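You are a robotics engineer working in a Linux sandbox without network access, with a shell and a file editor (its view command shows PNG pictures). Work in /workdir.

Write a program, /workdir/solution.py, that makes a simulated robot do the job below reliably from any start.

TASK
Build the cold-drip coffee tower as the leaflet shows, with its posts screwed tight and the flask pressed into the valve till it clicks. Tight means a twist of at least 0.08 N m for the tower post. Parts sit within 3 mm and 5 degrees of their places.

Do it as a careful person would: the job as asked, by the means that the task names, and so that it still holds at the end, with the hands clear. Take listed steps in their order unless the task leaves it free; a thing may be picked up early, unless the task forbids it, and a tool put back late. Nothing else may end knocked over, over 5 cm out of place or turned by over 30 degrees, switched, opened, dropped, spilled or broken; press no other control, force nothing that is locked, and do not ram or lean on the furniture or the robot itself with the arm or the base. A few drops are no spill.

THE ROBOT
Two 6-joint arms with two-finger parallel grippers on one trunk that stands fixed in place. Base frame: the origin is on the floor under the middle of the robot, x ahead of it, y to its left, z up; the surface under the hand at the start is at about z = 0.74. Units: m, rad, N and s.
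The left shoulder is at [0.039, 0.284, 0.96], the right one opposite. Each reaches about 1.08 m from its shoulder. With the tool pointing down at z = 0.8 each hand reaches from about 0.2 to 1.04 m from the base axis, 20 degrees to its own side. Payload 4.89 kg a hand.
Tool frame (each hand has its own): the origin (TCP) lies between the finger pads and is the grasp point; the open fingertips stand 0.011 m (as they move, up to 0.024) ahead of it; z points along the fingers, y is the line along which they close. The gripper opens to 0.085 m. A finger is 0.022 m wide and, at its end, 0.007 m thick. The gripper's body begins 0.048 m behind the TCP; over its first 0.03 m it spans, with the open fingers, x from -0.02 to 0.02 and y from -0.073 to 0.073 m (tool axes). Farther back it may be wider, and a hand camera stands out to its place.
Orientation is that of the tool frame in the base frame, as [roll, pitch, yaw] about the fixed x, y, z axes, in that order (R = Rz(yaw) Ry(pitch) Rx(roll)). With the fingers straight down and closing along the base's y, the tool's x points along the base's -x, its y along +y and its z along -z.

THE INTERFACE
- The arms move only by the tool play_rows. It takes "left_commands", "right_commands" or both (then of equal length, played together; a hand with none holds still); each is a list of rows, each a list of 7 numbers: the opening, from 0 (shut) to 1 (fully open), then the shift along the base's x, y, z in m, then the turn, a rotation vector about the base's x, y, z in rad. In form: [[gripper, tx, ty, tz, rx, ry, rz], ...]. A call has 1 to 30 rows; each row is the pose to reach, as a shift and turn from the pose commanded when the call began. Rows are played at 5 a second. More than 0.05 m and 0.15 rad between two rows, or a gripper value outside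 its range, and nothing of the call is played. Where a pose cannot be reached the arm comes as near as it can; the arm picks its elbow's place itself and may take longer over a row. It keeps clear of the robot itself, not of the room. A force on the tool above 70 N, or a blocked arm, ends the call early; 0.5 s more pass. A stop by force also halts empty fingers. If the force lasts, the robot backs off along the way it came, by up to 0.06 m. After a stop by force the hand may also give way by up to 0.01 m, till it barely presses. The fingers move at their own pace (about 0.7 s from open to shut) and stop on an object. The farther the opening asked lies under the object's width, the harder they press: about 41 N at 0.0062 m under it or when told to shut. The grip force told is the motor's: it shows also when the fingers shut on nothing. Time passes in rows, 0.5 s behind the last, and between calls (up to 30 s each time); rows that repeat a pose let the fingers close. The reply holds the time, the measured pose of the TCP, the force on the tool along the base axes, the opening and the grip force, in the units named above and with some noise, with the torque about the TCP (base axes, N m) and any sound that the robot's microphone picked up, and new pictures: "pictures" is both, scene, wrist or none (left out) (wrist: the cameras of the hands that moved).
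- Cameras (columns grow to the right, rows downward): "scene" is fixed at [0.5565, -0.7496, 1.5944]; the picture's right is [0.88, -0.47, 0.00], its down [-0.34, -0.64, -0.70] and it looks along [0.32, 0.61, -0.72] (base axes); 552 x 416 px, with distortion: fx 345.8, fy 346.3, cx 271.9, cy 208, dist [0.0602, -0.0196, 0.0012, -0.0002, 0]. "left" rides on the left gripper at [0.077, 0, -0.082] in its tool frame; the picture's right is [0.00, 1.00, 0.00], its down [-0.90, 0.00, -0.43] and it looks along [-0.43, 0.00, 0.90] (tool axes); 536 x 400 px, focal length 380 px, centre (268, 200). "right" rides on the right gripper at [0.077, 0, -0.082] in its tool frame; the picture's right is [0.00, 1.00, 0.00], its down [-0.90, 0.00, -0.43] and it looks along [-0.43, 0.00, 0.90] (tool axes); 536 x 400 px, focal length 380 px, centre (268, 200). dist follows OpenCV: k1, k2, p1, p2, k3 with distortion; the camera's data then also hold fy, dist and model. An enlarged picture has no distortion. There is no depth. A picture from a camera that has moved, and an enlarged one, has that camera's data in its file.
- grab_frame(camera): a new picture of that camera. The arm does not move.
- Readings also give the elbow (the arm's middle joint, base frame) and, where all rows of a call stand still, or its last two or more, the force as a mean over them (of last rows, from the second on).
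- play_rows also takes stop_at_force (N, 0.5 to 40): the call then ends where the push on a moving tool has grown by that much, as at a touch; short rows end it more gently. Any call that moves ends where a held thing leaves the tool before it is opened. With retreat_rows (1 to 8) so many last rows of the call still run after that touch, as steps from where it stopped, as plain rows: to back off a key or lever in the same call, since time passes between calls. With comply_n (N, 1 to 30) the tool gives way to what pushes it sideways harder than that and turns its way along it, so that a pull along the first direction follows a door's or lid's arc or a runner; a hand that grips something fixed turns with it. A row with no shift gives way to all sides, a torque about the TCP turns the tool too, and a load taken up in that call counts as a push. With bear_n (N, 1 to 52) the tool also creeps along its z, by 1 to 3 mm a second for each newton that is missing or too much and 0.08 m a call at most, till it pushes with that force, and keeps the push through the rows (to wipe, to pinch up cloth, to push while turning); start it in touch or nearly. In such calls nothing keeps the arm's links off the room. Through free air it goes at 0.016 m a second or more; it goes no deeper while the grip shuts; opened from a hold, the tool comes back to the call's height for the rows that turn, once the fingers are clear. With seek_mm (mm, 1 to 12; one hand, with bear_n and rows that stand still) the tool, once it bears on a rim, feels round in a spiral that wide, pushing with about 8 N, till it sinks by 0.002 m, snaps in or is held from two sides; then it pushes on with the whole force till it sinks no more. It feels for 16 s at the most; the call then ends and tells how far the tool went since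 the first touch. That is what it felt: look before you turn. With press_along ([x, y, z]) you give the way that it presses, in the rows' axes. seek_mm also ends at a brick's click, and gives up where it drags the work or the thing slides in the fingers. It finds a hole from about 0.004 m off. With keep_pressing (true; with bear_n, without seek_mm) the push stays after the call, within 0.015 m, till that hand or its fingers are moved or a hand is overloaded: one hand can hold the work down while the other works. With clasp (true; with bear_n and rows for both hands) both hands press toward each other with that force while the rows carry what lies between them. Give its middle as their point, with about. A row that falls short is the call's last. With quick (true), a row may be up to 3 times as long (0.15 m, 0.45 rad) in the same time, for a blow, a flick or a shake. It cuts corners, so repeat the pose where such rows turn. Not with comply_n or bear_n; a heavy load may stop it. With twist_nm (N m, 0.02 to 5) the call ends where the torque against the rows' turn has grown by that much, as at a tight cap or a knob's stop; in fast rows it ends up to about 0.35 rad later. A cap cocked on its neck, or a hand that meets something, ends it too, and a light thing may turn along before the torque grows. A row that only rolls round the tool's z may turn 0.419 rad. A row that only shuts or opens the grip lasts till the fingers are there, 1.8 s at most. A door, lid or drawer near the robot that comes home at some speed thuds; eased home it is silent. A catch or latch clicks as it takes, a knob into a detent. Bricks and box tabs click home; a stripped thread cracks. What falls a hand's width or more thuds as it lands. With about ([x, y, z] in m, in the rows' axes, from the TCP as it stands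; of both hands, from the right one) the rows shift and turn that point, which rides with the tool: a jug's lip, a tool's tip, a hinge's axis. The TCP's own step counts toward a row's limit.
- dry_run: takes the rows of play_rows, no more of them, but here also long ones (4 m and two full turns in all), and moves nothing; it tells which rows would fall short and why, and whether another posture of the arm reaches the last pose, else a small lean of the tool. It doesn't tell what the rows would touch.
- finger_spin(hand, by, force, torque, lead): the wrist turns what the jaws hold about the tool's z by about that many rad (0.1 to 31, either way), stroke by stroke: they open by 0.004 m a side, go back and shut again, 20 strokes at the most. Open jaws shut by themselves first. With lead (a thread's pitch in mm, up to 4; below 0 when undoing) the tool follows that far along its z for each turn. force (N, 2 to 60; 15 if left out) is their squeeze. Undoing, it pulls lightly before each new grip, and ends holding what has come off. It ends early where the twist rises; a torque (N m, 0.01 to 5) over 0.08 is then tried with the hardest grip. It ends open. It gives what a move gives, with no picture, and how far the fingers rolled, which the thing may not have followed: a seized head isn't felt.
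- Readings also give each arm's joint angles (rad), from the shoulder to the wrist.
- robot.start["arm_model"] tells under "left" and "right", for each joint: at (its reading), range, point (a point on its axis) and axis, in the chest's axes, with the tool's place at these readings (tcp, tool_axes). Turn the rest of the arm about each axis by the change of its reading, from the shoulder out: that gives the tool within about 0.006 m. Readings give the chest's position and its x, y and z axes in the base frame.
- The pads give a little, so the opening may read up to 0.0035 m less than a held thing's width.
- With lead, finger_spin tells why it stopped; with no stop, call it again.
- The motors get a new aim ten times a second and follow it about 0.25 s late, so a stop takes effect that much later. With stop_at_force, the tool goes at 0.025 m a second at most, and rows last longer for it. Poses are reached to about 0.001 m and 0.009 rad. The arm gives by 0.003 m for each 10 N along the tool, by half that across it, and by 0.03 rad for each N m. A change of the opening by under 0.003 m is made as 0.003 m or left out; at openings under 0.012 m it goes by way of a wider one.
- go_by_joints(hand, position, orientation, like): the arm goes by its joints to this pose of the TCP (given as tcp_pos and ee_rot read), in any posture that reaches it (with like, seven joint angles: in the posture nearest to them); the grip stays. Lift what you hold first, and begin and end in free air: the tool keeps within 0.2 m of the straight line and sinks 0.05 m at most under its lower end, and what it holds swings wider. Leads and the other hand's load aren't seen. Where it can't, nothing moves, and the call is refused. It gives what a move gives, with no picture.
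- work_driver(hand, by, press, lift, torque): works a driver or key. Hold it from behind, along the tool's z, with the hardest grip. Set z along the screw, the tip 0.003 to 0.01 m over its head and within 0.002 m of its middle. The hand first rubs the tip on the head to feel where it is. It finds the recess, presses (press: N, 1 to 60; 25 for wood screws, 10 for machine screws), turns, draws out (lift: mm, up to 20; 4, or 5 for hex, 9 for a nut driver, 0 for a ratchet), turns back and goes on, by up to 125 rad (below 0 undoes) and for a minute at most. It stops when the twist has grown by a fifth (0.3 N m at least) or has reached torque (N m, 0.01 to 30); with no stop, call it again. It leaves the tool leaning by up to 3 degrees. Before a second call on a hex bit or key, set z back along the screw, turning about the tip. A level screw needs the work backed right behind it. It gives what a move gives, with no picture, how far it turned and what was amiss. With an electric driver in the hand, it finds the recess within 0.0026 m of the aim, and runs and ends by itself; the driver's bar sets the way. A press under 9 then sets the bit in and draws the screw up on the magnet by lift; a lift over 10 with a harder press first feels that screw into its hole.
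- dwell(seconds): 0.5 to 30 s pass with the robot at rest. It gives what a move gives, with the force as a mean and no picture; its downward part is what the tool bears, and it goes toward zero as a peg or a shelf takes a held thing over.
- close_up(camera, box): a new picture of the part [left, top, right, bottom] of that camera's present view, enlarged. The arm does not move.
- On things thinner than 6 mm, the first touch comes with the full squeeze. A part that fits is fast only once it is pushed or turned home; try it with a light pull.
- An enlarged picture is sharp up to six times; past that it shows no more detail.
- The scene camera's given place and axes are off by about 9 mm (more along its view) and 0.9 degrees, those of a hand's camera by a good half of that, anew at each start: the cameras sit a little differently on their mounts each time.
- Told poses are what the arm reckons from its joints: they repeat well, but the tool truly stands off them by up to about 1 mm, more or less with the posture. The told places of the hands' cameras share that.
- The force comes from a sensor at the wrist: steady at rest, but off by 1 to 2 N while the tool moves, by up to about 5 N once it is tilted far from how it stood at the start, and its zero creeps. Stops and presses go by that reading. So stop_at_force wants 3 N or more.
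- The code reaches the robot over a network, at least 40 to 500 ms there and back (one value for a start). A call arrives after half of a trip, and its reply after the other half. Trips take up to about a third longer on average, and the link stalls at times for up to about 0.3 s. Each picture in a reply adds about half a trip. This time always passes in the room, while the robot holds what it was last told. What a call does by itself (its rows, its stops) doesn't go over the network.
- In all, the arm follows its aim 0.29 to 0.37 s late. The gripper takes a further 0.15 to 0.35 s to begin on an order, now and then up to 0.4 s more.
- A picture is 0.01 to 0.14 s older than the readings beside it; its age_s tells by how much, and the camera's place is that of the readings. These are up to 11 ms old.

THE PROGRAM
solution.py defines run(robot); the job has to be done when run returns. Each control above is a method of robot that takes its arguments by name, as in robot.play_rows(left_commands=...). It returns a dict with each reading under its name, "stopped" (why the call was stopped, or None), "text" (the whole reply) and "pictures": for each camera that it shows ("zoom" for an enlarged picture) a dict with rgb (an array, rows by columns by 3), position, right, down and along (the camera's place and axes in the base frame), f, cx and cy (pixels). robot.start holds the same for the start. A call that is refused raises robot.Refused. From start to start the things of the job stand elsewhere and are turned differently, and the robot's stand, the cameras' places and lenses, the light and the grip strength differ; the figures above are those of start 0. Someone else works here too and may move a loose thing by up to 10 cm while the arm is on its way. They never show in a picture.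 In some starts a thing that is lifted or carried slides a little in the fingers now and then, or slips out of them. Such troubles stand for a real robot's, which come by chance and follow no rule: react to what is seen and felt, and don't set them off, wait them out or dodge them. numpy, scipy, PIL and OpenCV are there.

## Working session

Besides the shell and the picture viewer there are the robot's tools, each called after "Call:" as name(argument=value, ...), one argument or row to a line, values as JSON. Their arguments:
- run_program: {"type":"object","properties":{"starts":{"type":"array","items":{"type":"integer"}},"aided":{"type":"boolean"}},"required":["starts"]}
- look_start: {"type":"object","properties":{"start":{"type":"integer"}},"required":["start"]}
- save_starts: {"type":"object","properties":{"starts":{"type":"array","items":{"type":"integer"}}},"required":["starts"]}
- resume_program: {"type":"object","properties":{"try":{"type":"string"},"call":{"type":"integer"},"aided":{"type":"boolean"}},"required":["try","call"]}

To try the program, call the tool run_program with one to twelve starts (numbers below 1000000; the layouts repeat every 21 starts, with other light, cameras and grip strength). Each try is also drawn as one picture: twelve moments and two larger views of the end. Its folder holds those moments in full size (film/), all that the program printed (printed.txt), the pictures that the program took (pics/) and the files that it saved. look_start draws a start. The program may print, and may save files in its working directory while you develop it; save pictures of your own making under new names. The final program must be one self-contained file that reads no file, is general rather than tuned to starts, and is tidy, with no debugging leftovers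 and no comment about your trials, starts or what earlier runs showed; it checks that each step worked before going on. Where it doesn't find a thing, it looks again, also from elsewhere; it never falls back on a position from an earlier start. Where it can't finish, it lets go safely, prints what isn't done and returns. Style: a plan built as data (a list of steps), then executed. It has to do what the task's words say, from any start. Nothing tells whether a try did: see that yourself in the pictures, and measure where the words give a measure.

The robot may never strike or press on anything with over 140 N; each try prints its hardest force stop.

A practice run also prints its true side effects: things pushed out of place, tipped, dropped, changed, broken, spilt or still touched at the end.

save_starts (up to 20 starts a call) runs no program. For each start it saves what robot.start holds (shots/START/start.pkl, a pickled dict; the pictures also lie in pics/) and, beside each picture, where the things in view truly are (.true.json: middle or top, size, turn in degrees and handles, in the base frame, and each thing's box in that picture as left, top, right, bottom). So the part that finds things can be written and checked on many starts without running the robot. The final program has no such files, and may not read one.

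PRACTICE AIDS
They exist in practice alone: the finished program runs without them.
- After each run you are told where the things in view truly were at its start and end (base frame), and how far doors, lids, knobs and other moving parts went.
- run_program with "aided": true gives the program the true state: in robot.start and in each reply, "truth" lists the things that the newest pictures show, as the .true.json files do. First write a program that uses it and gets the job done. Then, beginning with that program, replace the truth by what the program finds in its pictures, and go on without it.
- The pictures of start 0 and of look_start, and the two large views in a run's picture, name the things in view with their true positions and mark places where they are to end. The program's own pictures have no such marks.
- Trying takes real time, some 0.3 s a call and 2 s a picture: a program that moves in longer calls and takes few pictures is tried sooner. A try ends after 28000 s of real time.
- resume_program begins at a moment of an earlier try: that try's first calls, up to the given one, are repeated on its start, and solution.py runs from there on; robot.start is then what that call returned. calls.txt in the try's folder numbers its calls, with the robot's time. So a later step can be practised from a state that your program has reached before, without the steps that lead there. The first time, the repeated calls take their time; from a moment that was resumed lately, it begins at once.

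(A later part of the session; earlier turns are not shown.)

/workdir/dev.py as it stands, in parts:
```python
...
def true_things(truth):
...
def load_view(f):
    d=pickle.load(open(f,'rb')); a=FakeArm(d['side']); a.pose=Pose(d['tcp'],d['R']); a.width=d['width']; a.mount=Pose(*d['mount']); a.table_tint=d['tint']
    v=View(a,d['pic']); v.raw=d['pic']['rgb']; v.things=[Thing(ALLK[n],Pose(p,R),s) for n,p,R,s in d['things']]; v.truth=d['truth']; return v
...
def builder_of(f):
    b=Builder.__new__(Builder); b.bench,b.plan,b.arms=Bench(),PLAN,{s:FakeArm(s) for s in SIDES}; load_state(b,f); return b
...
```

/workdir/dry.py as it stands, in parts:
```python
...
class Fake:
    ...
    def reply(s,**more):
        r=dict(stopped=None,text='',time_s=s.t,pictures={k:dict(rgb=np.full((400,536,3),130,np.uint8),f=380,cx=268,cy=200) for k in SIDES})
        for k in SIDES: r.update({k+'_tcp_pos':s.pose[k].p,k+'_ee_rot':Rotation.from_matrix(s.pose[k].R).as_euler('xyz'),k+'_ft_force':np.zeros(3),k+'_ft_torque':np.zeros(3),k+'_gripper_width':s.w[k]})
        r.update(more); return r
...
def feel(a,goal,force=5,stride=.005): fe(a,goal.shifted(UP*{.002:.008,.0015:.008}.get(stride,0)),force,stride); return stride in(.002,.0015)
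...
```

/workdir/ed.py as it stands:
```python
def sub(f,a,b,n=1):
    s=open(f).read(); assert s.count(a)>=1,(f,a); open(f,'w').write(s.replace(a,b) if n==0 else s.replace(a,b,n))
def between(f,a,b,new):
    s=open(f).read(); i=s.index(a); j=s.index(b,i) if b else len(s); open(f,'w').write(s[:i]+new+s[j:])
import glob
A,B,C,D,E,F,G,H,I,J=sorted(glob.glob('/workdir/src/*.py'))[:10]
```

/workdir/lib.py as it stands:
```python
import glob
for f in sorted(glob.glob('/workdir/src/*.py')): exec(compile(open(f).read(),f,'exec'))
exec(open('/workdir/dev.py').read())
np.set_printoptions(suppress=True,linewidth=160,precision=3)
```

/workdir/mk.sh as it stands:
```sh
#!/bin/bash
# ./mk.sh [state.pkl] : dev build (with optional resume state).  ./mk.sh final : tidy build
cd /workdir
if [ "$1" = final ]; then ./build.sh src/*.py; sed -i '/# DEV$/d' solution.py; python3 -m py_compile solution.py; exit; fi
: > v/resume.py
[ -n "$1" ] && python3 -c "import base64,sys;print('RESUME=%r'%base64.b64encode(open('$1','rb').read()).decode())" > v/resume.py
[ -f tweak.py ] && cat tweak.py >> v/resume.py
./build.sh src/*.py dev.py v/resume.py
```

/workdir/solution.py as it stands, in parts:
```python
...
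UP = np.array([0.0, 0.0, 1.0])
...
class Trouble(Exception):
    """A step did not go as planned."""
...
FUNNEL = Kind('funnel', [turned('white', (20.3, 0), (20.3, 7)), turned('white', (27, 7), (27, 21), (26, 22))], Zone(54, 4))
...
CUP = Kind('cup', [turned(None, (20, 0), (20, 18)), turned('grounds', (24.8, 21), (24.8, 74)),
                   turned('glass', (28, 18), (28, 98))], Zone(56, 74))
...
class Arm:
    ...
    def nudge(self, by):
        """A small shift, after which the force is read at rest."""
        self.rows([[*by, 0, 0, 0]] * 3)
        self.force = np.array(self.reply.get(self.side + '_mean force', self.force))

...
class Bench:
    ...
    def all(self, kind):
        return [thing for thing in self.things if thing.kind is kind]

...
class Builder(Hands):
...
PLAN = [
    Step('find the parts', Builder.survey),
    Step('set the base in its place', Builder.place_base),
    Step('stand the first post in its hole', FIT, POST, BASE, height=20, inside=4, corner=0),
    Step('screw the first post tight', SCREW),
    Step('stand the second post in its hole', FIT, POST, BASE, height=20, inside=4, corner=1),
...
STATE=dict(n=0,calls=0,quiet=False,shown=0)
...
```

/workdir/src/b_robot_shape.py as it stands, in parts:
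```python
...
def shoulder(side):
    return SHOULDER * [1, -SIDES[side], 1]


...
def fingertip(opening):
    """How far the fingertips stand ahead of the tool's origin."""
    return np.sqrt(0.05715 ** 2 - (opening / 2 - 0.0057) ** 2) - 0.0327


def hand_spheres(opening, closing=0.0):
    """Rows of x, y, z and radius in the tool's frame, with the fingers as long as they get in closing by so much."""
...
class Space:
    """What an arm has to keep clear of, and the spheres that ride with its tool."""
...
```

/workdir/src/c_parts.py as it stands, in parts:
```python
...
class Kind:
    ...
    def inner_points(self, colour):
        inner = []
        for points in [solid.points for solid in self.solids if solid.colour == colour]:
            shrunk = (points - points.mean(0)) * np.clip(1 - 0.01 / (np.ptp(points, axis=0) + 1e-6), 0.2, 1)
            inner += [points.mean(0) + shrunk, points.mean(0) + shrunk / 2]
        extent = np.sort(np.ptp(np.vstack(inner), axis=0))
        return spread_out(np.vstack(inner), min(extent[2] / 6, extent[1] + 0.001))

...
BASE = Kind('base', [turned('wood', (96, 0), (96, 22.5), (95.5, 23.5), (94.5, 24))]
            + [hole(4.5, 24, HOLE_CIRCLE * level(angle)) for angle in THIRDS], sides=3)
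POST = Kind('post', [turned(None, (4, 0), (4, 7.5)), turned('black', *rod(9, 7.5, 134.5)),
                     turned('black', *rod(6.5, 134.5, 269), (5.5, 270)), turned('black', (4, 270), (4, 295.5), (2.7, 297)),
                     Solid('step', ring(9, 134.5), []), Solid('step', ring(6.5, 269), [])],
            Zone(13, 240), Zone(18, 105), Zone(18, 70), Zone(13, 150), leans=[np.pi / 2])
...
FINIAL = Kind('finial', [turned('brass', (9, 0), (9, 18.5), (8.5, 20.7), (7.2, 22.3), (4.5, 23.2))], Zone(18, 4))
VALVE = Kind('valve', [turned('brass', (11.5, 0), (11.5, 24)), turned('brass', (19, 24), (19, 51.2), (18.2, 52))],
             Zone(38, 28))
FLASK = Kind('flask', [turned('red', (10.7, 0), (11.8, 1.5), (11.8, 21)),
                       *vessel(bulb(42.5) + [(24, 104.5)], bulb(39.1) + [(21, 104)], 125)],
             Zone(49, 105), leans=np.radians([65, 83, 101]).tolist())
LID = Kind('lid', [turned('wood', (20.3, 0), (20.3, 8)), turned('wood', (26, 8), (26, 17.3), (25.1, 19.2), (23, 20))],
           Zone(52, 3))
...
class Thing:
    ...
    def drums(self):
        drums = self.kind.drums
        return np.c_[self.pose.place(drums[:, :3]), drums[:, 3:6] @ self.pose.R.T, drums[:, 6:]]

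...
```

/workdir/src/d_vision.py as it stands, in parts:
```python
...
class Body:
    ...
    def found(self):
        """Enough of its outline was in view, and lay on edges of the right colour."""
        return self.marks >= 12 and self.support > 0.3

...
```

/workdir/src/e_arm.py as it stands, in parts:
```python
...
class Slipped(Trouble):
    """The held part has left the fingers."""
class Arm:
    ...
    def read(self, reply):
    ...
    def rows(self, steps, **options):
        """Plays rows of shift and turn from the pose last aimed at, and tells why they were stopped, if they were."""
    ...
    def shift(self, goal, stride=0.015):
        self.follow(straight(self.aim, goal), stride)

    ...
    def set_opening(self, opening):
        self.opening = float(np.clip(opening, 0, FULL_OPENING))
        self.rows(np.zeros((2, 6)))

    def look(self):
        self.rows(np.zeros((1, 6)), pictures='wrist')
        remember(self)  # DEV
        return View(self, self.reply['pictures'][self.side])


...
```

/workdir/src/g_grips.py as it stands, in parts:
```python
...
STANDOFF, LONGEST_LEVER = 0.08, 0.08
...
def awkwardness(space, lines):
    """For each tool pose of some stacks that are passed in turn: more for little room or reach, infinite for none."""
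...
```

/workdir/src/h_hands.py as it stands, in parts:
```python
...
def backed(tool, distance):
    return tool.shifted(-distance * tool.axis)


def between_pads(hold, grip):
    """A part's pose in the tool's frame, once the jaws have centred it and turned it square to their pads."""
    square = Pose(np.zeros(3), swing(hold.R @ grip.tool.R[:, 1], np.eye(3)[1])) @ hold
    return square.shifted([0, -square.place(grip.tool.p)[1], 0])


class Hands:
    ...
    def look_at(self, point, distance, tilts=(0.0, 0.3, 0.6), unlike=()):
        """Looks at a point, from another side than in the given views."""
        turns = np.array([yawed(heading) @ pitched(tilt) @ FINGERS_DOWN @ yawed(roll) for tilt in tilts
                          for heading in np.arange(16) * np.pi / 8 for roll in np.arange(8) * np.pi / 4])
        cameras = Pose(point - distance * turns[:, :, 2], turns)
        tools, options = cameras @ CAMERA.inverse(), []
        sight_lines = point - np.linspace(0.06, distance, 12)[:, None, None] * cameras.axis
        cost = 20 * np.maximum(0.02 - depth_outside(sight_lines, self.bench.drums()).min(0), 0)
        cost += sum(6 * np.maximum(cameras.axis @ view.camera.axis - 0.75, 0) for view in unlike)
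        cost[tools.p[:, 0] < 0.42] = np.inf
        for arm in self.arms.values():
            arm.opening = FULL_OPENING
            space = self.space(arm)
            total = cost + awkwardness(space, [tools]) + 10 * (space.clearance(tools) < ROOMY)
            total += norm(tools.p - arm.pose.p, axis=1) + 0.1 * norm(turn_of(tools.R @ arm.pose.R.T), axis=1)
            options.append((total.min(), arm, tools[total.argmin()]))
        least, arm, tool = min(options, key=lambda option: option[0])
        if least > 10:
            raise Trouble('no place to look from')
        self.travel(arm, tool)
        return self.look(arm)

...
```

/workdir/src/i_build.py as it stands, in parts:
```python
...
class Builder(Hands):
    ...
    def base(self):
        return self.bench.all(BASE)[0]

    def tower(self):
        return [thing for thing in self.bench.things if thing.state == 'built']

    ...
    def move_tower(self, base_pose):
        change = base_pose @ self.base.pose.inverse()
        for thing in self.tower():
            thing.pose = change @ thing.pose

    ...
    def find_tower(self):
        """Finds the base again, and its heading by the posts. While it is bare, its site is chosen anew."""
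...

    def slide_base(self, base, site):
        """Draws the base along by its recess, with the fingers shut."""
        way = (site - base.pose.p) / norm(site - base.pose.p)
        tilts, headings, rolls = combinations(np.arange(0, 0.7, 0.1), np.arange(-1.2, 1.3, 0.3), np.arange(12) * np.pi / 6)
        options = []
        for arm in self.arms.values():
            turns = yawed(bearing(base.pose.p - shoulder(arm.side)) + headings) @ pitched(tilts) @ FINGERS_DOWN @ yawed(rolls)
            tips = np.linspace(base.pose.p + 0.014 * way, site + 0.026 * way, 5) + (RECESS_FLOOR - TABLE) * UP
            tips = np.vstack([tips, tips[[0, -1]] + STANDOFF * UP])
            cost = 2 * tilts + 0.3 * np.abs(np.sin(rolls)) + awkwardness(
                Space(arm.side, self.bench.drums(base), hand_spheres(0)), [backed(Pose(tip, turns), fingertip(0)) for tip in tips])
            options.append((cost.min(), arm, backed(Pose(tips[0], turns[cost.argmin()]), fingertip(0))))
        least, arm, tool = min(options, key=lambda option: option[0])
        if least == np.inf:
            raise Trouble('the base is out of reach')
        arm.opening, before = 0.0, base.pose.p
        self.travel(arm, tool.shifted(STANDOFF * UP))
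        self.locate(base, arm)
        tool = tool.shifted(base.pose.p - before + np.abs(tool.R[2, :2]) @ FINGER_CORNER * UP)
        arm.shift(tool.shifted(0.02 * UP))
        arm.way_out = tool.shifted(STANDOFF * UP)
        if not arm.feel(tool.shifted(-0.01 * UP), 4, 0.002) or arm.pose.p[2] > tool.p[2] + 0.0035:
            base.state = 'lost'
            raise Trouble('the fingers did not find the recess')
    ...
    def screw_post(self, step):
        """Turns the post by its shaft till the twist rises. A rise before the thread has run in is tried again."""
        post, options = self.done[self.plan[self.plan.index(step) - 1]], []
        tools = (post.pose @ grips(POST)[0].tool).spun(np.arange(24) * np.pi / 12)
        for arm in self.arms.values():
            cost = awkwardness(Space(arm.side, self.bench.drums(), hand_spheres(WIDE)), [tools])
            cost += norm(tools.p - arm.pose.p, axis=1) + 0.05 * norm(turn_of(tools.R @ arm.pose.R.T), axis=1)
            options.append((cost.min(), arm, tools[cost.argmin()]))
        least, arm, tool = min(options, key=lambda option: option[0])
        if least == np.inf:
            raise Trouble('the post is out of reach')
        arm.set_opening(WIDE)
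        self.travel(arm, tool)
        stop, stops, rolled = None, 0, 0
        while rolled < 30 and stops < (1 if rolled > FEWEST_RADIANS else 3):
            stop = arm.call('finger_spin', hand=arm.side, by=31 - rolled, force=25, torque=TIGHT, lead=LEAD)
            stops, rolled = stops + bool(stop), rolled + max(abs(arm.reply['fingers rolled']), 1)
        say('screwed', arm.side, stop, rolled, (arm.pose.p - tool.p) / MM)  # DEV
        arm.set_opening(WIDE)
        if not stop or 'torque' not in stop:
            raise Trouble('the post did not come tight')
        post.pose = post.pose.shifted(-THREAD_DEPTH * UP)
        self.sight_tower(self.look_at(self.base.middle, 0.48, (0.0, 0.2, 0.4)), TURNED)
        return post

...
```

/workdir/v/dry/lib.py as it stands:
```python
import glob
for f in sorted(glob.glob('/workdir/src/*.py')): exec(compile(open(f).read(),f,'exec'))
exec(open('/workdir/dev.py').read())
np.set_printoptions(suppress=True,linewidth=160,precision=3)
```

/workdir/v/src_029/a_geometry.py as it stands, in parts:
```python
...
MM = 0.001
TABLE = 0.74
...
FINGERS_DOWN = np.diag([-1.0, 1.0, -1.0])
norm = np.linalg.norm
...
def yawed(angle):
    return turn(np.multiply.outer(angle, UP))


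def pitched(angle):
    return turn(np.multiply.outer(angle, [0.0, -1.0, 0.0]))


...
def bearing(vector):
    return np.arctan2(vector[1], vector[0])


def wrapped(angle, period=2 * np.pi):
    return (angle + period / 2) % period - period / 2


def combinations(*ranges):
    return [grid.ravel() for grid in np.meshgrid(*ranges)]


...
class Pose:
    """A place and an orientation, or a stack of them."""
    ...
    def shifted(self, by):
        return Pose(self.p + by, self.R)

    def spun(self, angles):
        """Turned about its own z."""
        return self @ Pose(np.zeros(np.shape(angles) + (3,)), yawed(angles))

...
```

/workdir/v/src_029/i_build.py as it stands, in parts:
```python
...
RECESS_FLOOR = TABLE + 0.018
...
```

```bash
cd /workdir; export OMP_NUM_THREADS=1; cat > v/ft.py <<'EOF'
import sys; exec(open('lib.py').read())
def say(*a): print(*[x.round(1) if isinstance(x,np.ndarray) else '%.2f'%x if isinstance(x,float) else x for x in a])
def show(*a): pass
for first,state in ((74,'state11_596'),(84,'state11_941')):
  for dy,dx in ((0,0),(0.5,0.03),(-0.8,0.06)):
    b=builder_of('runs/029_start10/%s.pkl'%state); b.just_found=set()
    V=[load_view('runs/029_start10/view%03d.pkl'%k) for k in range(first,first+3)]; it=iter(V); b.look_at=lambda *a:next(it)
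    b.move_tower(b.base.pose.spun(dy).shifted([dx,0,0])); b.find_tower()
    T=true_things(V[-1].truth); tb=[t for t in T if t.kind is BASE][0]
    print('  err',(b.base.pose.p-tb.pose.p)/MM,np.degrees(wrapped(b.base.pose.yaw-tb.pose.yaw,2*np.pi/3)),[(t.kind.name[:4],round(min(norm((u.middle-t.middle)[:2]) for u in T if u.kind is t.kind)/MM,1)) for t in b.tower() if any(u.kind is t.kind for u in T)])
EOF
python3 v/ft.py; cat v/d1.txt
```

```text
  tower [-0.9  0.1] -0.22 support 0.68 961
  err [ 0.546 -0.378  0.   ] 0.37823026460860076 [('base', np.float64(0.7)), ('post', np.float64(1.3)), ('post', np.float64(0.2)), ('post', np.float64(0.5)), ('larg', np.float64(0.4)), ('cara', np.float64(0.7)), ('funn', np.float64(0.7))]
  tower [-0.9  0.1] -0.08 support 0.68 962
  err [ 0.551 -0.356  0.   ] 0.3654511548064686 [('base', np.float64(0.7)), ('post', np.float64(1.2)), ('post', np.float64(0.2)), ('post', np.float64(0.5)), ('larg', np.float64(0.4)), ('cara', np.float64(0.7)), ('funn', np.float64(0.7))]
  tower [-0.9  0.1] 0.02 support 0.68 962
  err [ 0.557 -0.376  0.   ] 0.36820049939428134 [('base', np.float64(0.7)), ('post', np.float64(1.3)), ('post', np.float64(0.2)), ('post', np.float64(0.5)), ('larg', np.float64(0.4)), ('cara', np.float64(0.7)), ('funn', np.float64(0.7))]
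  tower [-0.5 -0.1] -0.36 support 0.76 1007
  err [-0.187 -0.755  0.   ] -0.3059103504762657 [('base', np.float64(0.8)), ('post', np.float64(0.3)), ('post', np.float64(0.3)), ('post', np.float64(0.4)), ('larg', np.float64(0.3)), ('cara', np.float64(0.8)), ('funn', np.float64(0.3))]
  tower [-0.5 -0. ] -0.20 support 0.76 1010
  err [-0.164 -0.743  0.   ] -0.28501840183035226 [('base', np.float64(0.8)), ('post', np.float64(0.3)), ('post', np.float64(0.4)), ('post', np.float64(0.4)), ('larg', np.float64(0.3)), ('cara', np.float64(0.8)), ('funn', np.float64(0.3))]
  tower [-0.5 -0. ] -0.90 support 0.76 1002
  err [-0.157 -0.725  0.   ] -0.2841465388111045 [('base', np.float64(0.7)), ('post', np.float64(0.3)), ('post', np.float64(0.4)), ('post', np.float64(0.4)), ('larg', np.float64(0.3)), ('cara', np.float64(0.7)), ('funn', np.float64(0.3))]
== 0
```

```bash
cd /workdir; free -m; for s in 15 18 19 16 22 13 23 38; do echo "== $s"; grep -E "TROUBLE|SLID|found again|gone" runs/029_start$s/log.txt | cut -c1-130; done; cat v/d1.txt
```

```text
               total        used        free      shared  buff/cache   available
Mem:            3984         431        3043          13         746        3553
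Swap:              0           0           0
== 15
130/34 TROUBLE the post slipped out of the fingers 
141/39 found again post [0.645 -0.087 0.771] tilt 91.17 moved 0.69
157/43 gone: funnel
203/45   hold 0.45 SLID 43.51 tilt 12.06
203/45 TROUBLE no room for the left hand 
208/46   hold 0.66 SLID 54.82 tilt 76.95
210/47   hold 0.58 SLID 2.62 tilt 12.31
227/52 found again post [0.630 -0.377 0.749] tilt 90.00 moved 0.27
239/57 found again funnel [0.712 -0.362 0.751] tilt 0.00 moved 8.40
467/64 TROUBLE the post does not go into its place 
471/65   hold 0.84 SLID 12.62 tilt 4.08
494/74 found again post [0.586 0.073 0.749] tilt 90.00 moved 0.45
503/77   hold 0.31 SLID 27.19 tilt 9.11
554/81   hold 0.39 SLID 19.92 tilt 7.43
640/82   hold 0.49 SLID 2.02 tilt 0.96
680/87   hold 0.60 SLID 0.50 tilt 0.39
783/89 TROUBLE the carafe is stuck 
== 18
304/62 TROUBLE the small holder slipped out of the fingers 
314/67 found again small holder [0.748 0.387 0.747] tilt 0.00 moved 0.30
366/78   hold 0.92 SLID 5.48 tilt 3.11
403/82 TROUBLE the fingers did not close on the finial 
416/87 found again finial [0.886 -0.233 0.752] tilt 0.00 moved 0.06
481/98   hold 0.60 SLID 1.12 tilt 0.47
== 19
164/42 TROUBLE the carafe slipped out of the fingers 
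175/47 found again carafe [0.576 -0.125 0.790] tilt 0.00 moved 0.75
346/68 TROUBLE the spreader slipped out of the fingers 
357/73 found again spreader [0.921 0.002 0.762] tilt 0.00 moved 0.80
== 16
128/36   hold 0.74 SLID 0.35 tilt 0.12
== 22
== 13
== 23
== 38
== 0
```

```bash
cd /workdir; ps aux | grep dry.py | head -3; cat v/d1.txt; sed -n '/^130\/34/,/^785\/90/p' runs/029_start15/log.txt | grep -v -E "lower (False|True)" | cut -c1-150; grep -E "lower" runs/029_start15/log.txt | awk -F/ '$1>240 && $1<300' | cut -c1-100 | head -14
```

```text
agent     3501  0.0  0.0   4320  2636 ?        S    09:34   0:00 grep dry.py
== 0
   car r0u, pos l12o, pos l12o, pos l12o, car r0u, fun r0u, lar l25u, cup r0u, spr r0u, sma l0u, fin r25o, fin r12o, fin l12o, val r12o, fla r25o, lid r25o | sim 724 cpu 41 slack 0.11
== 1
130/34 TROUBLE the post slipped out of the fingers 
130/34 == step 6 stand the third post in its hole t 565.40 cpu 66 MB 291
141/39 found again post [0.645 -0.087 0.771] tilt 91.17 moved 0.69
141/39     true-est [1.1 -0.1 0.6] true tilt 91
141/39 take post left tilt 75.00 under
144/40 locate post [0.0 -0.9 -0.0] tilt 91.17 0.98 0.96 merit 0.98
149/40   width 17.50 force [0.8 0.8 -1.0]
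150/41     true-est *post [0.9 1.3 0.6] t91
150/41   stands 0.70 [-0.0 -0.3 -0.0] 0.70 0.58 0.61 0.63 0.54
153/42     true-est *post [ 0.2  0.5 -0.1] t0
153/42   hold 0.78
153/42   tower [5.3 1.9] -4.24 support 0.76 25
157/43     true-est *post [ 0.5 -0.2 -0.4] t0
157/43 gone: funnel
157/43   hold 0.78
157/43   tower [4.1 1.8] -3.62 support 0.93 71
161/43   gauge [0.5 -0.3 0.6]
168/44     true-est base [-4.  -1.4  0. ] t0 post [ 1.6 -1.8  0. ] t0 post [-5.5  3.3  0. ] t0 *post [ 0.7 -0.4  0.5] t0
168/44   hold 0.48
168/44   tower [-0.2 -0.5] 0.56 support 0.94 124
172/44   gauge [0.2 -0.2 -0.2]
203/45     true-est base [-3.8 -0.9  0. ] t0 post [-5.1  3.2  0. ] t0 *post [ 0.1 -0.2 -0.4] t0
203/45   hold 0.45 SLID 43.51 tilt 12.06
203/45   tower [0.2 0.1] -0.32 support 0.90 83
203/45 TROUBLE no room for the left hand 
208/46     true-est base [-4.  -1.1  0. ] t0 post [ 1.3 -1.4  0. ] t0 post [-5.4  3.4  0. ] t0 *post [ 1.2  2.6 12.1] t79
208/46   hold 0.66 SLID 54.82 tilt 76.95
210/47     true-est base [-4.  -1.1  0. ] t0 post [ 1.3 -1.4  0. ] t0 post [-5.4  3.4  0. ] t0 *post [ 5.4 -5.4 -1.4] t14
210/47   hold 0.58 SLID 2.62 tilt 12.31
213/47 set down post [0.672 -0.264 0.741] 12.06 [0.6 0.4 -0.9]
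215/47 == step 6 stand the third post in its hole t 779.20 cpu 84 MB 291
219/48     true-est base [-4.  -1.1  0. ] t0 post [ 1.3 -1.4  0. ] t0 post [-5.4  3.4  0. ] t0
221/49     true-est base [-4.  -1.1  0. ] t0 post [ 1.3 -1.4  0. ] t0 post [-5.4  3.4  0. ] t0
223/50     true-est base [-4.  -1.1  0. ] t0 post [ 1.3 -1.4  0. ] t0 post [-5.4  3.4  0. ] t0
225/51     true-est base [-4.  -1.1  0. ] t0 post [ 1.3 -1.4  0. ] t0 post [-5.4  3.4  0. ] t0
227/52     true-est base [-4.  -1.1  0. ] t0 post [ 1.3 -1.4  0. ] t0 post [-5.4  3.4  0. ] t0
227/52 found again post [0.630 -0.377 0.749] tilt 90.00 moved 0.27
227/52     true-est [-0.1 -0.2 -0.0] true tilt 90
229/53     true-est base [-4.  -1.1  0. ] t0 post [ 1.3 -1.4  0. ] t0 post [-5.4  3.4  0. ] t0
231/54     true-est base [-4.  -1.1  0. ] t0 post [ 1.3 -1.4  0. ] t0 post [-5.4  3.4  0. ] t0
233/55     true-est base [-4.  -1.1  0. ] t0 post [ 1.3 -1.4  0. ] t0 post [-5.4  3.4  0. ] t0
235/56     true-est base [-4.  -1.1  0. ] t0 post [ 1.3 -1.4  0. ] t0 post [-5.4  3.4  0. ] t0
239/57     true-est base [-4.  -1.1  0. ] t0 post [ 1.3 -1.4  0. ] t0 post [-5.4  3.4  0. ] t0
239/57 found again funnel [0.712 -0.362 0.751] tilt 0.00 moved 8.40
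239/57     true-est [-0.5 0.1 -0.0] true tilt 0
239/57 take post right tilt 65.00 under
242/58     true-est base [-4.  -1.1  0. ] t0 post [ 1.3 -1.4  0. ] t0 post [-5.4  3.4  0. ] t0
242/58 locate post [0.1 0.6 -0.0] tilt 90.00 0.63 0.62 merit 0.63
245/58   width 17.50 force [-0.4 1.1 -0.8]
246/59     true-est base [-4.  -1.1  0. ] t0 post [ 1.3 -1.4  0. ] t0 post [-5.4  3.4  0. ] t0 *post [-0.7  0.6 -0. ] t90
246/59   stands 0.74 [-0.0 0.2 -0.0] 0.74 0.71 0.71 0.72 0.67
249/60     true-est base [-4.  -1.1  0. ] t0 post [ 1.3 -1.4  0. ] t0 post [-5.4  3.4  0. ] t0 *post [ 0.3  0.7 -0.6] t1
249/60   hold 0.60
249/60   tower [-7.0 2.9] 0.04 support 0.98 47
253/61     true-est base [ 3.  -3.9  0. ] t0 post [ 8.2 -4.3  0. ] t0 *post [ 0.3  0.3 -0.4] t1
253/61   hold 0.42
253/61   tower [3.5 -5.2] 4.82 support 0.95 107
257/61   gauge [-0.4 0.2 0.7]
264/62     true-est post [-1.5  1.3  0. ] t0 *post [-0.4 -0.4  0.3] t1
264/62   hold 0.71
264/62   tower [0.1 -0.9] 1.55 support 0.99 78
268/62   gauge [-0.0 -0.0 -0.1]
299/63     true-est base [-0.6  2.1  0. ] t0 post [-3.6  2.1  0. ] t0 post [ 1.9 -0.7  0. ] t0 *post [ 0.2 -0.   0.3] t1
299/63   hold 0.74
299/63   tower [0.1 -0.3] 0.29 support 1.00 82
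303/63   gauge [0.3 -0.0 -0.1]
382/64     true-est base [-0.7  2.5  0. ] t0 post [-4.1  2.5  0. ] t0 post [ 1.9 -0.7  0. ] t0 *post [-0.2 -0.2  0.2] t1
382/64   hold 0.72
382/64   tower [0.2 0.2] -0.09 support 1.00 79
386/64   gauge [0.2 -0.4 -0.2]
467/64 TROUBLE the post does not go into its place 
471/65     true-est base [-0.9  2.3  0. ] t0 post [-4.2  2.2  0. ] t0 post [ 1.6 -0.8  0. ] t0 *post [ 1.2  0.3 -0.4] t2
471/65   hold 0.84 SLID 12.62 tilt 4.08
473/66     true-est base [-0.9  2.3  0. ] t0 post [-4.2  2.2  0. ] t0 post [ 1.6 -0.8  0. ] t0 *post [-0.8  0.  -0.1] t2
473/66   hold 0.87
476/66 set down post [0.775 0.085 0.740] 0.19 [-0.4 0.6 0.2]
478/66 == step 6 stand the third post in its hole t 1285.10 cpu 109 MB 291
480/67     true-est base [-0.9  2.3  0. ] t0 post [-4.2  2.2  0. ] t0 post [ 1.6 -0.8  0. ] t0
482/68     true-est base [-0.9  2.3  0. ] t0 post [-4.2  2.2  0. ] t0 post [ 1.6 -0.8  0. ] t0
484/69     true-est base [-0.9  2.3  0. ] t0 post [-4.2  2.2  0. ] t0 post [ 1.6 -0.8  0. ] t0
494/74 found again post [0.586 0.073 0.749] tilt 90.00 moved 0.45
494/74     true-est [-0.4 0.1 -0.0] true tilt 90
494/74 take post right tilt 65.00 over
496/75 locate post [-0.6 0.2 -0.0] tilt 90.00 0.89 0.88 merit 0.89
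499/75   width 12.90 force [0.1 -0.5 -0.8]
500/76     true-est *post [ 0.1  0.5 -0. ] t90
500/76   stands 0.85 [-0.5 0.2 0.2] 0.85 0.76 0.83 0.81 0.83
503/77     true-est *post [-2.2  1.6  0.6] t15
503/77   hold 0.31 SLID 27.19 tilt 9.11
505/78     true-est *post [-0.2 -0.1  0.7] t6
505/78   hold 0.38
505/78   tower [0.2 -0.5] -0.54 support 1.00 21
508/79     true-est *post [0.4 0.5 0.8] t6
508/79   hold 0.35
508/79   tower [0.2 0.0] -0.01 support 1.00 5
512/79   gauge [0.4 0.9 -1.5]
519/80     true-est *post [-0.5  0.5 -0.6] t6
519/80   hold 0.37
519/80   tower [0.0 0.0] 0.00 support 0.00 0
523/80   gauge [-1.3 0.1 -0.2]
554/81     true-est *post [-0.5  0.2 -0.9] t6
554/81   hold 0.39 SLID 19.92 tilt 7.43
554/81   tower [-0.1 -0.1] -0.34 support 1.00 22
558/81   gauge [0.6 -0.2 -4.6]
640/82     true-est *post [-0.2 -0.3  0.4] t2
640/82   hold 0.49 SLID 2.02 tilt 0.96
640/82   tower [0.0 0.0] 0.00 support 0.00 0
644/82   gauge [0.1 1.2 0.9]
664/83     true-est base [-1.7  0.7  0. ] t0 post [-3.6  0.7  0. ] t0
664/83 confirm post [-0.7 2.1 -0.0] merit 0.88 0.86 50
664/83 == step 7 screw the third post tight t 1634.80 cpu 129 MB 291
668/83 screwed right the twist at the wrist rose to the torque asked for 18.66 [-1.6 1.5 -3.0]
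671/84     true-est base [-2.7  0.7  0. ] t0 post [-3.6  0.7  0. ] t0 post [-1.8 -0.5  0. ] t0 post [-1.7  1.9  0. ] t0
671/84   tower [-2.4 0.1] -0.93 support 0.65 417
671/84 == step 8 put the carafe in the recess t 1746.50 cpu 129 MB 291
671/84 take carafe right tilt 65.00 under
673/85 locate carafe [0.3 -0.1 0.0] tilt 0.00 0.75 0.76 merit 0.76
676/85   width 47.90 force [-1.0 -0.6 -1.4]
677/86     true-est *caraf [-0.8 -0.  -0. ] t0
677/86   stands 0.57 [0.1 0.5 -0.1] 0.57 0.59 0.60 0.37 0.55
680/87     true-est *caraf [-1.  -0.2 -0.1] t0
680/87   hold 0.60 SLID 0.50 tilt 0.39
680/87   tower [-0.3 -0.0] -0.05 support 0.88 183
684/88     true-est *caraf [-0.6  0.3  0. ] t0
684/88   hold 0.54
684/88   tower [0.0 0.2] 0.14 support 0.89 236
702/89     true-est *caraf [-1.2 -0.1 -0.4] t0
702/89   hold 0.55
702/89   tower [-0.1 -0.2] -0.10 support 0.88 236
783/89 TROUBLE the carafe is stuck 
783/89 == step 8 put the carafe in the recess t 1977.90 cpu 135 MB 291
785/90     true-est base [-2.  -0.4  0. ] t0 post [-2.6  0.5  0. ] t0 post [-2.6 -1.2  0. ] t0
261/61   lower True [-0.2 -0.9 4.0] push [-0.6 0.1 3.8] Tz 0.11
272/62   lower True [0.0 0.6 3.9] push [-0.2 -0.6 4.3] Tz 0.07
276/62   lower True [-0.2 0.5 4.1] push [0.0 0.0 3.8] Tz 0.12
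280/62   lower True [0.6 0.5 3.8] push [-0.2 -0.3 3.8] Tz 0.11
284/62   lower True [-0.5 0.8 3.9] push [0.1 0.3 3.8] Tz 0.02
288/62   lower True [0.3 0.5 4.0] push [0.0 -0.7 4.0] Tz 0.06
292/62   lower True [-0.3 0.2 4.1] push [-0.3 0.0 4.1] Tz 0.01
296/62   lower True [-0.2 0.9 4.1] push [-0.5 -0.6 4.3] Tz 0.07
```

```bash
cd /workdir; export OMP_NUM_THREADS=1; (python3 dry.py 19 18 17 16 15 14 13 12 11 10 > v/d2.txt 2>&1 &); cat > v/tweak31.py <<'EOF'
_inspect, _lower, _restore = Builder.inspect, Builder.lower, restore
def forced(self, step):
    _inspect(self, step)
    if STATE.pop('force', 0):
        self.bench.all(FUNNEL)[0].state = 'askew'
        raise Trouble('forced')
for s in PLAN:
    if s.action is _inspect: s.action = forced
def lower(self, arm, place, step):
    ok = _lower(self, arm, place, step)
    if ok and step.part is CUP and STATE.pop('tap', 0):
        for _ in range(24):
            arm.feel(arm.aim.shifted(-0.005 * UP), 4, 0.002); arm.nudge(-0.001 * UP)
    return ok
Builder.lower = lower
def restore(b):
    _restore(b)
    base = [t['centre'] for t in b.arms['left'].reply.get('truth') or [] if 'base' in t['name']]
    near = lambda x, y: bool(base) and norm(np.array(base[0][:2]) - [x, y]) < 0.004
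    STATE['tap'] = near(0.758, 0.097) or near(0.786, 0.068) or near(0.847, 0.012)
    STATE['force'] = near(0.868, 0.009)
    say('tweak', STATE['tap'], STATE['force'])
EOF
./mk.sh final; awk 'length>125' solution.py; python3 -m pyflakes solution.py 2>&1 | head
```

```text
        self.probes = {solid.colour: self.inner_points(solid.colour) for solid in solids if solid.colour not in (None, 'step')}
        return spots + found[:, None] * normals, peak[rows, best] * np.minimum(here / 0.02, 1), 0.15 + 0.85 * ending[rows, best]
            turns = yawed(bearing(base.pose.p - shoulder(arm.side)) + headings) @ pitched(tilts) @ FINGERS_DOWN @ yawed(rolls)
                Space(arm.side, self.bench.drums(base), hand_spheres(0)), [backed(Pose(tip, turns), fingertip(0)) for tip in tips])
            arm.rows([[*(whole * (row + 1) / count), 0, 0, 0] for row in range(len(rows))], bear_n=15, press_along=[0, 0, -1])
python3.13: No module named pyflakes
```

```bash
cd /workdir; for d in runs/02[1-9]_*; do grep -H -B6 "left the tool" $d/trace.txt 2>/dev/null | grep -v " off " | cut -c1-135 | sed 's/runs.//; s/.trace.txt//'; done; grep -h -c SLID runs/02[349]_*/log.txt | tr '\n' ' '
```

```text
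023_start0-129 t459 l play_r 2 [0. 0. 0.] p [ 872.2  330.7 1012.4] F [ 0.5 -0.1  0.5] T [0.02, 0.1, 0.04] w12.8 
023_start0-130 t460 l play_r 1 [0. 0. 0.] p [ 872.2  330.7 1012.4] F [ 0.4 -0.4  0.6] T [0.07, 0.06, 0.05] w12.8 
023_start0-131 t463 l play_r 8 [ 0.  0. 80.] p [ 871.9  330.8 1093.2] F [ 0.   0.1 -0.1] T [-0.02, 0.02, 0.0] w10.5 
023_start0:132 t464 l play_r 20 [-132.2 -197.2    7.9] p [ 871.5  330.  1092.3] F [ 0.5 -0.3  0.5] T [0.03, 0.1, 0.03] w
023_start3-182 t847 r play_r 2 [0. 0. 0.] p [ 624.6 -213.9  843.3] F [-0.6 -0.6 -0.4] T [0.09, -0.08, 0.05] w47.5 
023_start3-183 t849 r play_r 1 [0. 0. 0.] p [ 624.6 -213.8  843.3] F [-0.4 -0.3 -0.1] T [0.02, -0.14, 0.04] w47.5 
023_start3-184 t852 r play_r 8 [ 0.  0. 80.] p [ 625.  -214.1  923.4] F [-0.4  0.  -2.9] T [-0.02, -0.09, 0.01] w47.5 
023_start3:185 t856 r play_r 22 [ 79.5 159.5 255.6] p [ 638.2 -202.2  961.1] F [-0.3 -0.6 -1. ] T [0.08, -0.06, 0.0] w40
024_start11-289 t1036 r play_r 16 [  0.   0. -80.] p [ 726.  -267.5  790.3] F [-1.3 -0.2  0.3] T [0.03, -0.17, 0.02] w27
024_start11-290 t1038 r play_r 2 [0. 0. 0.] p [ 726.  -267.7  790.2] F [-1.4 -0.1 -0.1] T [0.04, -0.19, 0.02] w11.6 
024_start11-291 t1039 r play_r 1 [0. 0. 0.] p [ 726.  -267.8  790.2] F [-1.6 -0.2 -0.1] T [0.04, -0.21, 0.02] w11.6 
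024_start11:292 t1042 r play_r 5 [ 0.  0. 32.] p [ 725.8 -267.6  822.2] F [-1.5  0.1 -0.9] T [-0.02, -0.21, 0.0] w3.6 {'
--
024_start11-417 t1360 r play_r 17 [  7.6  14.8 -78.3] p [ 868.1 -199.9  792.5] F [-2.1  0.8  0.2] T [-0.1, -0.32, -0.04]
024_start11-418 t1362 r play_r 2 [0. 0. 0.] p [ 868.2 -200.   792.6] F [-2.2  0.7  0.5] T [-0.09, -0.35, -0.04] w37.7 
024_start11-419 t1363 r play_r 1 [0. 0. 0.] p [ 868.2 -200.   792.6] F [-2.1  0.6  0.2] T [-0.08, -0.37, -0.03] w37.7 
024_start11:420 t1366 r play_r 5 [ 0.  0. 32.] p [ 868.7 -200.5  825.2] F [-2.3  0.7 -0.7] T [-0.06, -0.35, -0.05] w28.8
029_start15-127 t557 l play_r 2 [0. 0. 0.] p [ 862.9  264.4 1012.8] F [0.9 0.5 1.2] T [-0.04, 0.13, 0.02] w12.9 
029_start15-128 t558 l play_r 1 [0. 0. 0.] p [ 862.9  264.3 1012.8] F [0.9 0.6 1.1] T [-0.07, 0.1, 0.01] w12.9 
029_start15-129 t561 l play_r 7 [ 0.  0. 55.] p [ 862.6  264.2 1067.1] F [ 0.9  0.6 -1.2] T [-0.06, 0.11, -0.03] w12.9 
029_start15:130 t565 l play_r 18 [-255.6 -303.6   39.6] p [ 679.    -5.6 1081.7] F [ 0.6  0.2 -0.1] T [0.0, 0.04, 0.01] 
029_start18-301 t968 l play_r 2 [0. 0. 0.] p [701.  452.9 765.9] F [-0.5 -1.5  2.1] T [0.19, -0.01, 0.01] w28.1 
029_start18-302 t968 l play_r 1 [0. 0. 0.] p [701.  452.9 765.9] F [-0.1 -1.2  1.4] T [0.18, -0.03, 0.01] w28.1 
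029_start18-303 t970 l play_r 5 [ 0.  0. 32.] p [700.8 452.8 798.1] F [-0.2 -1.2 -0.2] T [0.17, -0.02, 0.0] w28.1 
029_start18:304 t972 l play_r 26 [ -32.  -441.3  334.5] p [716.1 321.9 797.9] F [-0.2 -0.8  0.8] T [0.12, -0.05, -0.02] 
029_start19-161 t642 l play_r 2 [0. 0. 0.] p [ 572.1 -124.1  843.1] F [-0.2 -0.7  0.2] T [0.09, -0.04, 0.0] w47.6 
029_start19-162 t643 l play_r 1 [0. 0. 0.] p [ 572.1 -124.1  843.1] F [-0.4 -0.8  0. ] T [0.1, -0.06, -0.01] w47.6 
029_start19-163 t645 l play_r 5 [ 0.  0. 32.] p [ 571.6 -123.9  875.1] F [ 0.  -0.2 -1.8] T [0.03, -0.01, -0.02] w47.6 
029_start19:164 t648 l play_r 21 [112.9 147.8 214.6] p [ 622.  -129.5  907.6] F [ 0.  -0.1 -0.2] T [0.02, -0.01, -0.01] 
--
029_start19-343 t996 l play_r 2 [0. 0. 0.] p [939.4  17.4 792.2] F [-0.3 -1.1  0.3] T [0.14, 0.03, 0.04] w11.6 
029_start19-344 t997 l play_r 1 [0. 0. 0.] p [939.4  17.5 792.2] F [-0.1 -1.5  0.4] T [0.18, 0.05, 0.05] w11.6 
029_start19-345 t999 l play_r 5 [ 0.  0. 32.] p [939.5  17.4 824.1] F [-0.4 -1.8 -0.6] T [0.2, -0.02, 0.08] w11.6 
029_start19:346 t1001 l play_r 20 [-260.2   15.4  269.4] p [896.6   1.4 934.4] F [ 0.2 -1.6 -0.1] T [0.17, 0.03, 0.04] w
0 0 1 0 1 1 0 2 1 1 3 1 1 1 2 0 1 0 8 1 2 0 0 0 0 0 
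```

```bash
cd /workdir; export OMP_NUM_THREADS=1; cat >> v/tweak31.py <<'EOF'
    STATE['drops'] = ([POST, LID] if near(0.93, 0.122) else [FLASK, FINIAL] if near(0.77, -0.109) else [CUP, VALVE] if near(0.723, -0.133) else [])
    say('drops', [k.name for k in STATE['drops']])
_follow, _aim = Arm.follow, Builder.aim_at
def follow(arm, path, strides):
    import sys
    f = sys._getframe(1)
    if arm.load and arm.load.kind in STATE.get('drops', ()) and f.f_code.co_name == 'route' and path.p[-1, 2] > 1.0:
        STATE['drops'].remove(arm.load.kind); n = max(3, len(path.p) // 4)
        _follow(arm, path[:n], strides[:n - 1]); say('INDUCED DROP', arm.load.kind.name, arm.load.middle)
        thing, arm.load, keep = arm.load, None, arm.opening
        arm.set_opening(arm.width + 0.012); arm.shift(arm.aim.shifted(0.03 * UP)); arm.set_opening(keep); arm.load = thing
        raise Slipped('induced')
    return _follow(arm, path, strides)
Arm.follow = follow
def aim_at(self, arm, step, view=None):
    place = _aim(self, arm, step, view)
    if step.part is POST:
        [a for a in self.arms.values() if a is not arm][0].look(); say('  side view')
    return place
Builder.aim_at = aim_at
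EOF
cat > v/e4.py <<'EOF'
exec(open('ed.py').read())
sub(C,"""        self.probes = {solid.colour: self.inner_points(solid.colour) for solid in solids if solid.colour not in (None, 'step')}
""","""        colours = [solid.colour for solid in solids if solid.colour not in (None, 'step')]
        self.probes = {colour: self.inner_points(colour) for colour in colours}
""")
sub(D,"""        return spots + found[:, None] * normals, peak[rows, best] * np.minimum(here / 0.02, 1), 0.15 + 0.85 * ending[rows, best]
""","""        clarity = peak[rows, best] * np.minimum(here / 0.02, 1)
        return spots + found[:, None] * normals, clarity, 0.15 + 0.85 * ending[rows, best]
""")
between(I,"    def slide_base(self","        arm.opening, before = 0.0",'''    def plan_slide(self, site, way):
        """The arm that best draws the base to the site, and its tool's pose at the floor of the recess."""
        start, options = self.base.pose.p, []
        tilts, headings, rolls = combinations(np.arange(7) / 10, np.arange(-4, 5) * 0.3, np.arange(12) * np.pi / 6)
        tips = np.linspace(start + 0.014 * way, site + 0.026 * way, 5) + (RECESS_FLOOR - TABLE) * UP
        tips = np.vstack([tips, tips[[0, -1]] + STANDOFF * UP])
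        for arm in self.arms.values():
            turns = yawed(bearing(start - shoulder(arm.side)) + headings) @ pitched(tilts) @ FINGERS_DOWN @ yawed(rolls)
            lines = [backed(Pose(tip, turns), fingertip(0)) for tip in tips]
            cost = awkwardness(Space(arm.side, self.bench.drums(self.base), hand_spheres(0)), lines)
            options.append((arm, lines[0], cost + 2 * tilts + 0.3 * np.abs(np.sin(rolls))))
        return cheapest(options, 'the base is out of reach')

    def slide_base(self, base, site):
        """Draws the base along by its recess, with the fingers shut."""
        way = (site - base.pose.p) / norm(site - base.pose.p)
        arm, tool = self.plan_slide(site, way)
''')
sub(I,"""            arm.rows([[*(whole * (row + 1) / count), 0, 0, 0] for row in range(len(rows))], bear_n=15, press_along=[0, 0, -1])
""","""            arm.rows(np.outer(rows - rows[0] + 1, [*whole / count, 0, 0, 0]), bear_n=15, press_along=[0, 0, -1])
""")
sub(H,"def between_pads(",'''def cheapest(options, complaint):
    """The best arm and tool pose among options of an arm, a stack of poses and their costs."""
    arm, tools, costs = min(options, key=lambda option: option[2].min())
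    if costs.min() > 10:
        raise Trouble(complaint)
    return arm, tools[costs.argmin()]


def between_pads(''')
sub(H,"""            options.append((total.min(), arm, tools[total.argmin()]))
        least, arm, tool = min(options, key=lambda option: option[0])
        if least > 10:
            raise Trouble('no place to look from')
""","""            options.append((arm, tools, total))
        arm, tool = cheapest(options, 'no place to look from')
""")
sub(I,"""            options.append((cost.min(), arm, tools[cost.argmin()]))
        least, arm, tool = min(options, key=lambda option: option[0])
        if least == np.inf:
            raise Trouble('the post is out of reach')
""","""            options.append((arm, tools, cost))
        arm, tool = cheapest(options, 'the post is out of reach')
""")
EOF
python3 v/e4.py; sleep 330; cat v/d1.txt v/d2.txt
```

```text
== 0
   car r0u, pos l12o, pos l12o, pos l12o, car r0u, fun r0u, lar l25u, cup r0u, spr r0u, sma l0u, fin r25o, fin r12o, fin l12o, val r12o, fla r25o, lid r25o | sim 724 cpu 41 slack 0.11
== 1
   spr l0u, pos l35o, pos l25o, pos l12o, car r0u, fun r0u, lar l25u, cup r0u, spr l0u, sma l0u, fin r0u, fin r12o, fin r25o, val l55u, fla r25o, lid r25o | sim 741 cpu 44 slack 0.24
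== 2
   fin r0u, pos l25o, pos l25o, pos l25o, car r0u, fun r0u, lar l25u, cup r0u, spr r0u, sma l0u, fin r0u, fin r25o, fin l12o, val r12o, fla r65u, lid r25o | sim 733 cpu 68 slack 0.27
== 3
   car r0u, val r12o, pos l25o, pos l12o, pos l12o, car r0u, fun r0u, lar l25u, cup r0u, spr l12o, sma l0u, fin r12o, fin l0u, fin l12o, val l12o, fla r45o, lid r25o | sim 807 cpu 56 slack 0.02
== 4
   fun l0u, pos l25o, pos l25o, pos l25o, car r0u, fun l0u, lar l25u, cup r0u, spr r0u, sma l0u, fin r25o, fin r12o, fin r12o, val r12o, fla r25u, lid r25o | sim 731 cpu 37 slack 0.20
== 5
   fin r0u, fin l0u, pos l25o, pos l12o, pos l0u, car r0u, fun r0u, lar l25u, cup r0u, spr r0u, sma l0u, fin r12o, fin r25o, fin l0u, val r12o, fla r25o, lid r25o | sim 760 cpu 54 slack 0.32
== 6
   fin r0u, pos l35o, pos l25o, pos l12o, car l0u, fun r0u, lar l25u, cup r0u, spr r12o, sma l0u, fin r25o, fin l12o, fin l12o, val r0u, fla r25o, lid r25o | sim 750 cpu 38 slack 0.17
== 7
   lar l0u, pos l25o, pos l12o, pos l12o, car r0u, fun r0u, lar l25u, cup r0u, spr r0u, sma l0u, fin r0u, fin r12o, fin r25o, val r12o, fla r25o, lid r25o | sim 719 cpu 36 slack 0.23
== 8
   spr r0u, fin l0u, pos l12o, pos l12o, pos l12o, car r0u, fun r0u, lar l25u, cup r0u, spr r0u, sma l0u, fin r25o, fin r12o, fin l0u, val r12o, fla l25o, lid r25o | sim 796 cpu 48 slack 0.23
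== 9
== 19
   val l0u, pos l35o, pos l25o, pos l12o, car l0u, fun r0u, lar l25u, cup r0u, spr l35o, sma l0u, fin r25o, fin r12o, fin r0u, val l0u, fla r55o, lid r25o | sim 719 cpu 52 slack 0.27
== 18
   pos l45o, pos l35o, pos l25o, car r0u, fun r0u, lar l25u, cup r0u, spr r0u, sma l0u, fin r0u, fin r25o, fin r12o, val r12o, fla r25o, lid r25o | sim 684 cpu 42 slack 0.25
== 17
   pos l12o, pos l12o, pos l0u, car r0u, fun l0u, lar l25u, cup r0u, spr r0u, sma l0u, fin r25o, fin l12o, fin l12o, val r12o, fla r25o, lid l25o | sim 696 cpu 29 slack 0.14
== 16
   fin r0u, pos l45o, pos l35o, pos l25o, car r0u, fun r0u, lar l25u, cup r0u, spr l0u, sma l0u, fin r0u, fin r25o, fin r25o, val r0u, fla r55o, lid r12o | sim 740 cpu 37 slack 0.18
== 15
   car r12o, pos l25o, pos l25o, pos l12o, car r0u, fun r0u, lar l25u, cup r0u, spr r35o, sma l0u, fin r0u, fin r12o, fin l0u, val r0u, fla r25o, lid r12o | sim 753 cpu 34 slack 0.13
== 14
   car l0u, fun r0u, fin l0u, pos l12o, pos l12o, pos l12o, car l0u, fun r0u, lar l25u, cup r0u, spr r12o, sma l0u, fin l25o, fin r12o, fin l12o, val r0u, fla r25o, lid r25o | sim 832 cpu 56 slack 0.29
== 13
   car l0u, pos l25o, pos l25o, pos l12o, car l0u, fun r0u, lar r25u, cup r0u, spr r0u, sma l0u, fin r12o, fin r0u, fin r12o, val r0u, fla r25o, lid r25o | sim 735 cpu 42 slack 0.06
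== 12
   car l0u, pos l12o, pos l12o, pos l25o, car l0u, fun r0u, lar l25u, cup r12u, spr r12o, sma l0u, fin r12o, fin r0u, fin r12o, val r12o, fla r25o, lid r25o | sim 756 cpu 32 slack 0.26
== 11
```

```bash
cd /workdir; export OMP_NUM_THREADS=1; cat dry_fall.py; sleep 60; tail -4 v/d1.txt v/d2.txt
```

```text
"""dry_fall.py KIND N [seed]: the part lies fallen at N random places; can the step be done?"""
import sys
args=sys.argv[1:]; sys.argv=sys.argv[:1]
exec(open('dry.py').read().split('for S in map')[0])
def search(s,t,v):
    if t.pose.tilt>0.01 and abs(t.pose.tilt-TIPPING)<0.05: t.pose=Pose(np.r_[t.middle[:2],TABLE])
    t.state='loose'; return True
Bench.search=search; Bench.review=lambda *a:None; verify=lambda *a:None
rng=np.random.default_rng(int(args[2]) if len(args)>2 else 0)
for name in args[0].split(','):
  kind=ALLK[name]; print(name,'stances',[int(np.degrees(s.tilt).round()) for s in kind.stances])
  for trial in range(int(args[1])):
    S=rng.choice([2,5]); k=rng.choice([i for i,s in enumerate(PLAN) if s.part is kind])
    f=sorted(glob.glob('runs/023_start%d/state%02d_*.pkl'%(S,k)))[0]
    R=Fake(pickle.load(open('shots/%d/start.pkl'%S,'rb'))); R.o={}; OUT=[]; t0=time.process_time()
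    b=Builder(R,PLAN); load_state(b,f)
    for arm in b.arms.values(): arm.shift(Pose(np.r_[arm.pose.p[:2],1.2],arm.pose.R),0.04)
    b.park(*b.arms.values())
    t=next_part(b.bench,PLAN[k]); fallen=[s for s in kind.stances if s.tilt>0.01]
    for _ in range(1000):
        st=fallen[rng.integers(len(fallen))]; c=np.array([*rng.uniform([0.58,-0.35],[1.0,0.45]),0]); pose=Pose(c,yawed(rng.uniform(0,6.28)))@st.shifted(-st.place(kind.middle)*[1,1,0])
        if depth_outside(pose.place(kind.points),b.bench.drums(t)).min()>0.002 and b.bench.margin(pose.place(kind.points)).min()>0: break
    t.pose=pose; gap=depth_outside(pose.place(kind.points),b.bench.drums(t)).min(); im=plan_view(b.bench); res=''
    for a in range(3):
        try: PLAN[k].action(b,PLAN[k]); res+=' OK'; break
        except Trouble as e:
            res+=' ['+str(e)[:40]+']'; b.recover()
    print('  S%d k%d'%(S,k),c[:2].round(2),'tilt %d gap %d'%(np.degrees(pose.tilt),gap/MM),','.join(o.split()[-1] for o in OUT),res,'cpu %.0f'%(time.process_time()-t0),flush=True)
    if not res.endswith('OK'): cv2.imwrite('v/fall_%s_%d.png'%(name[:3],trial),im[...,::-1])tail: option used in invalid context -- 4
```

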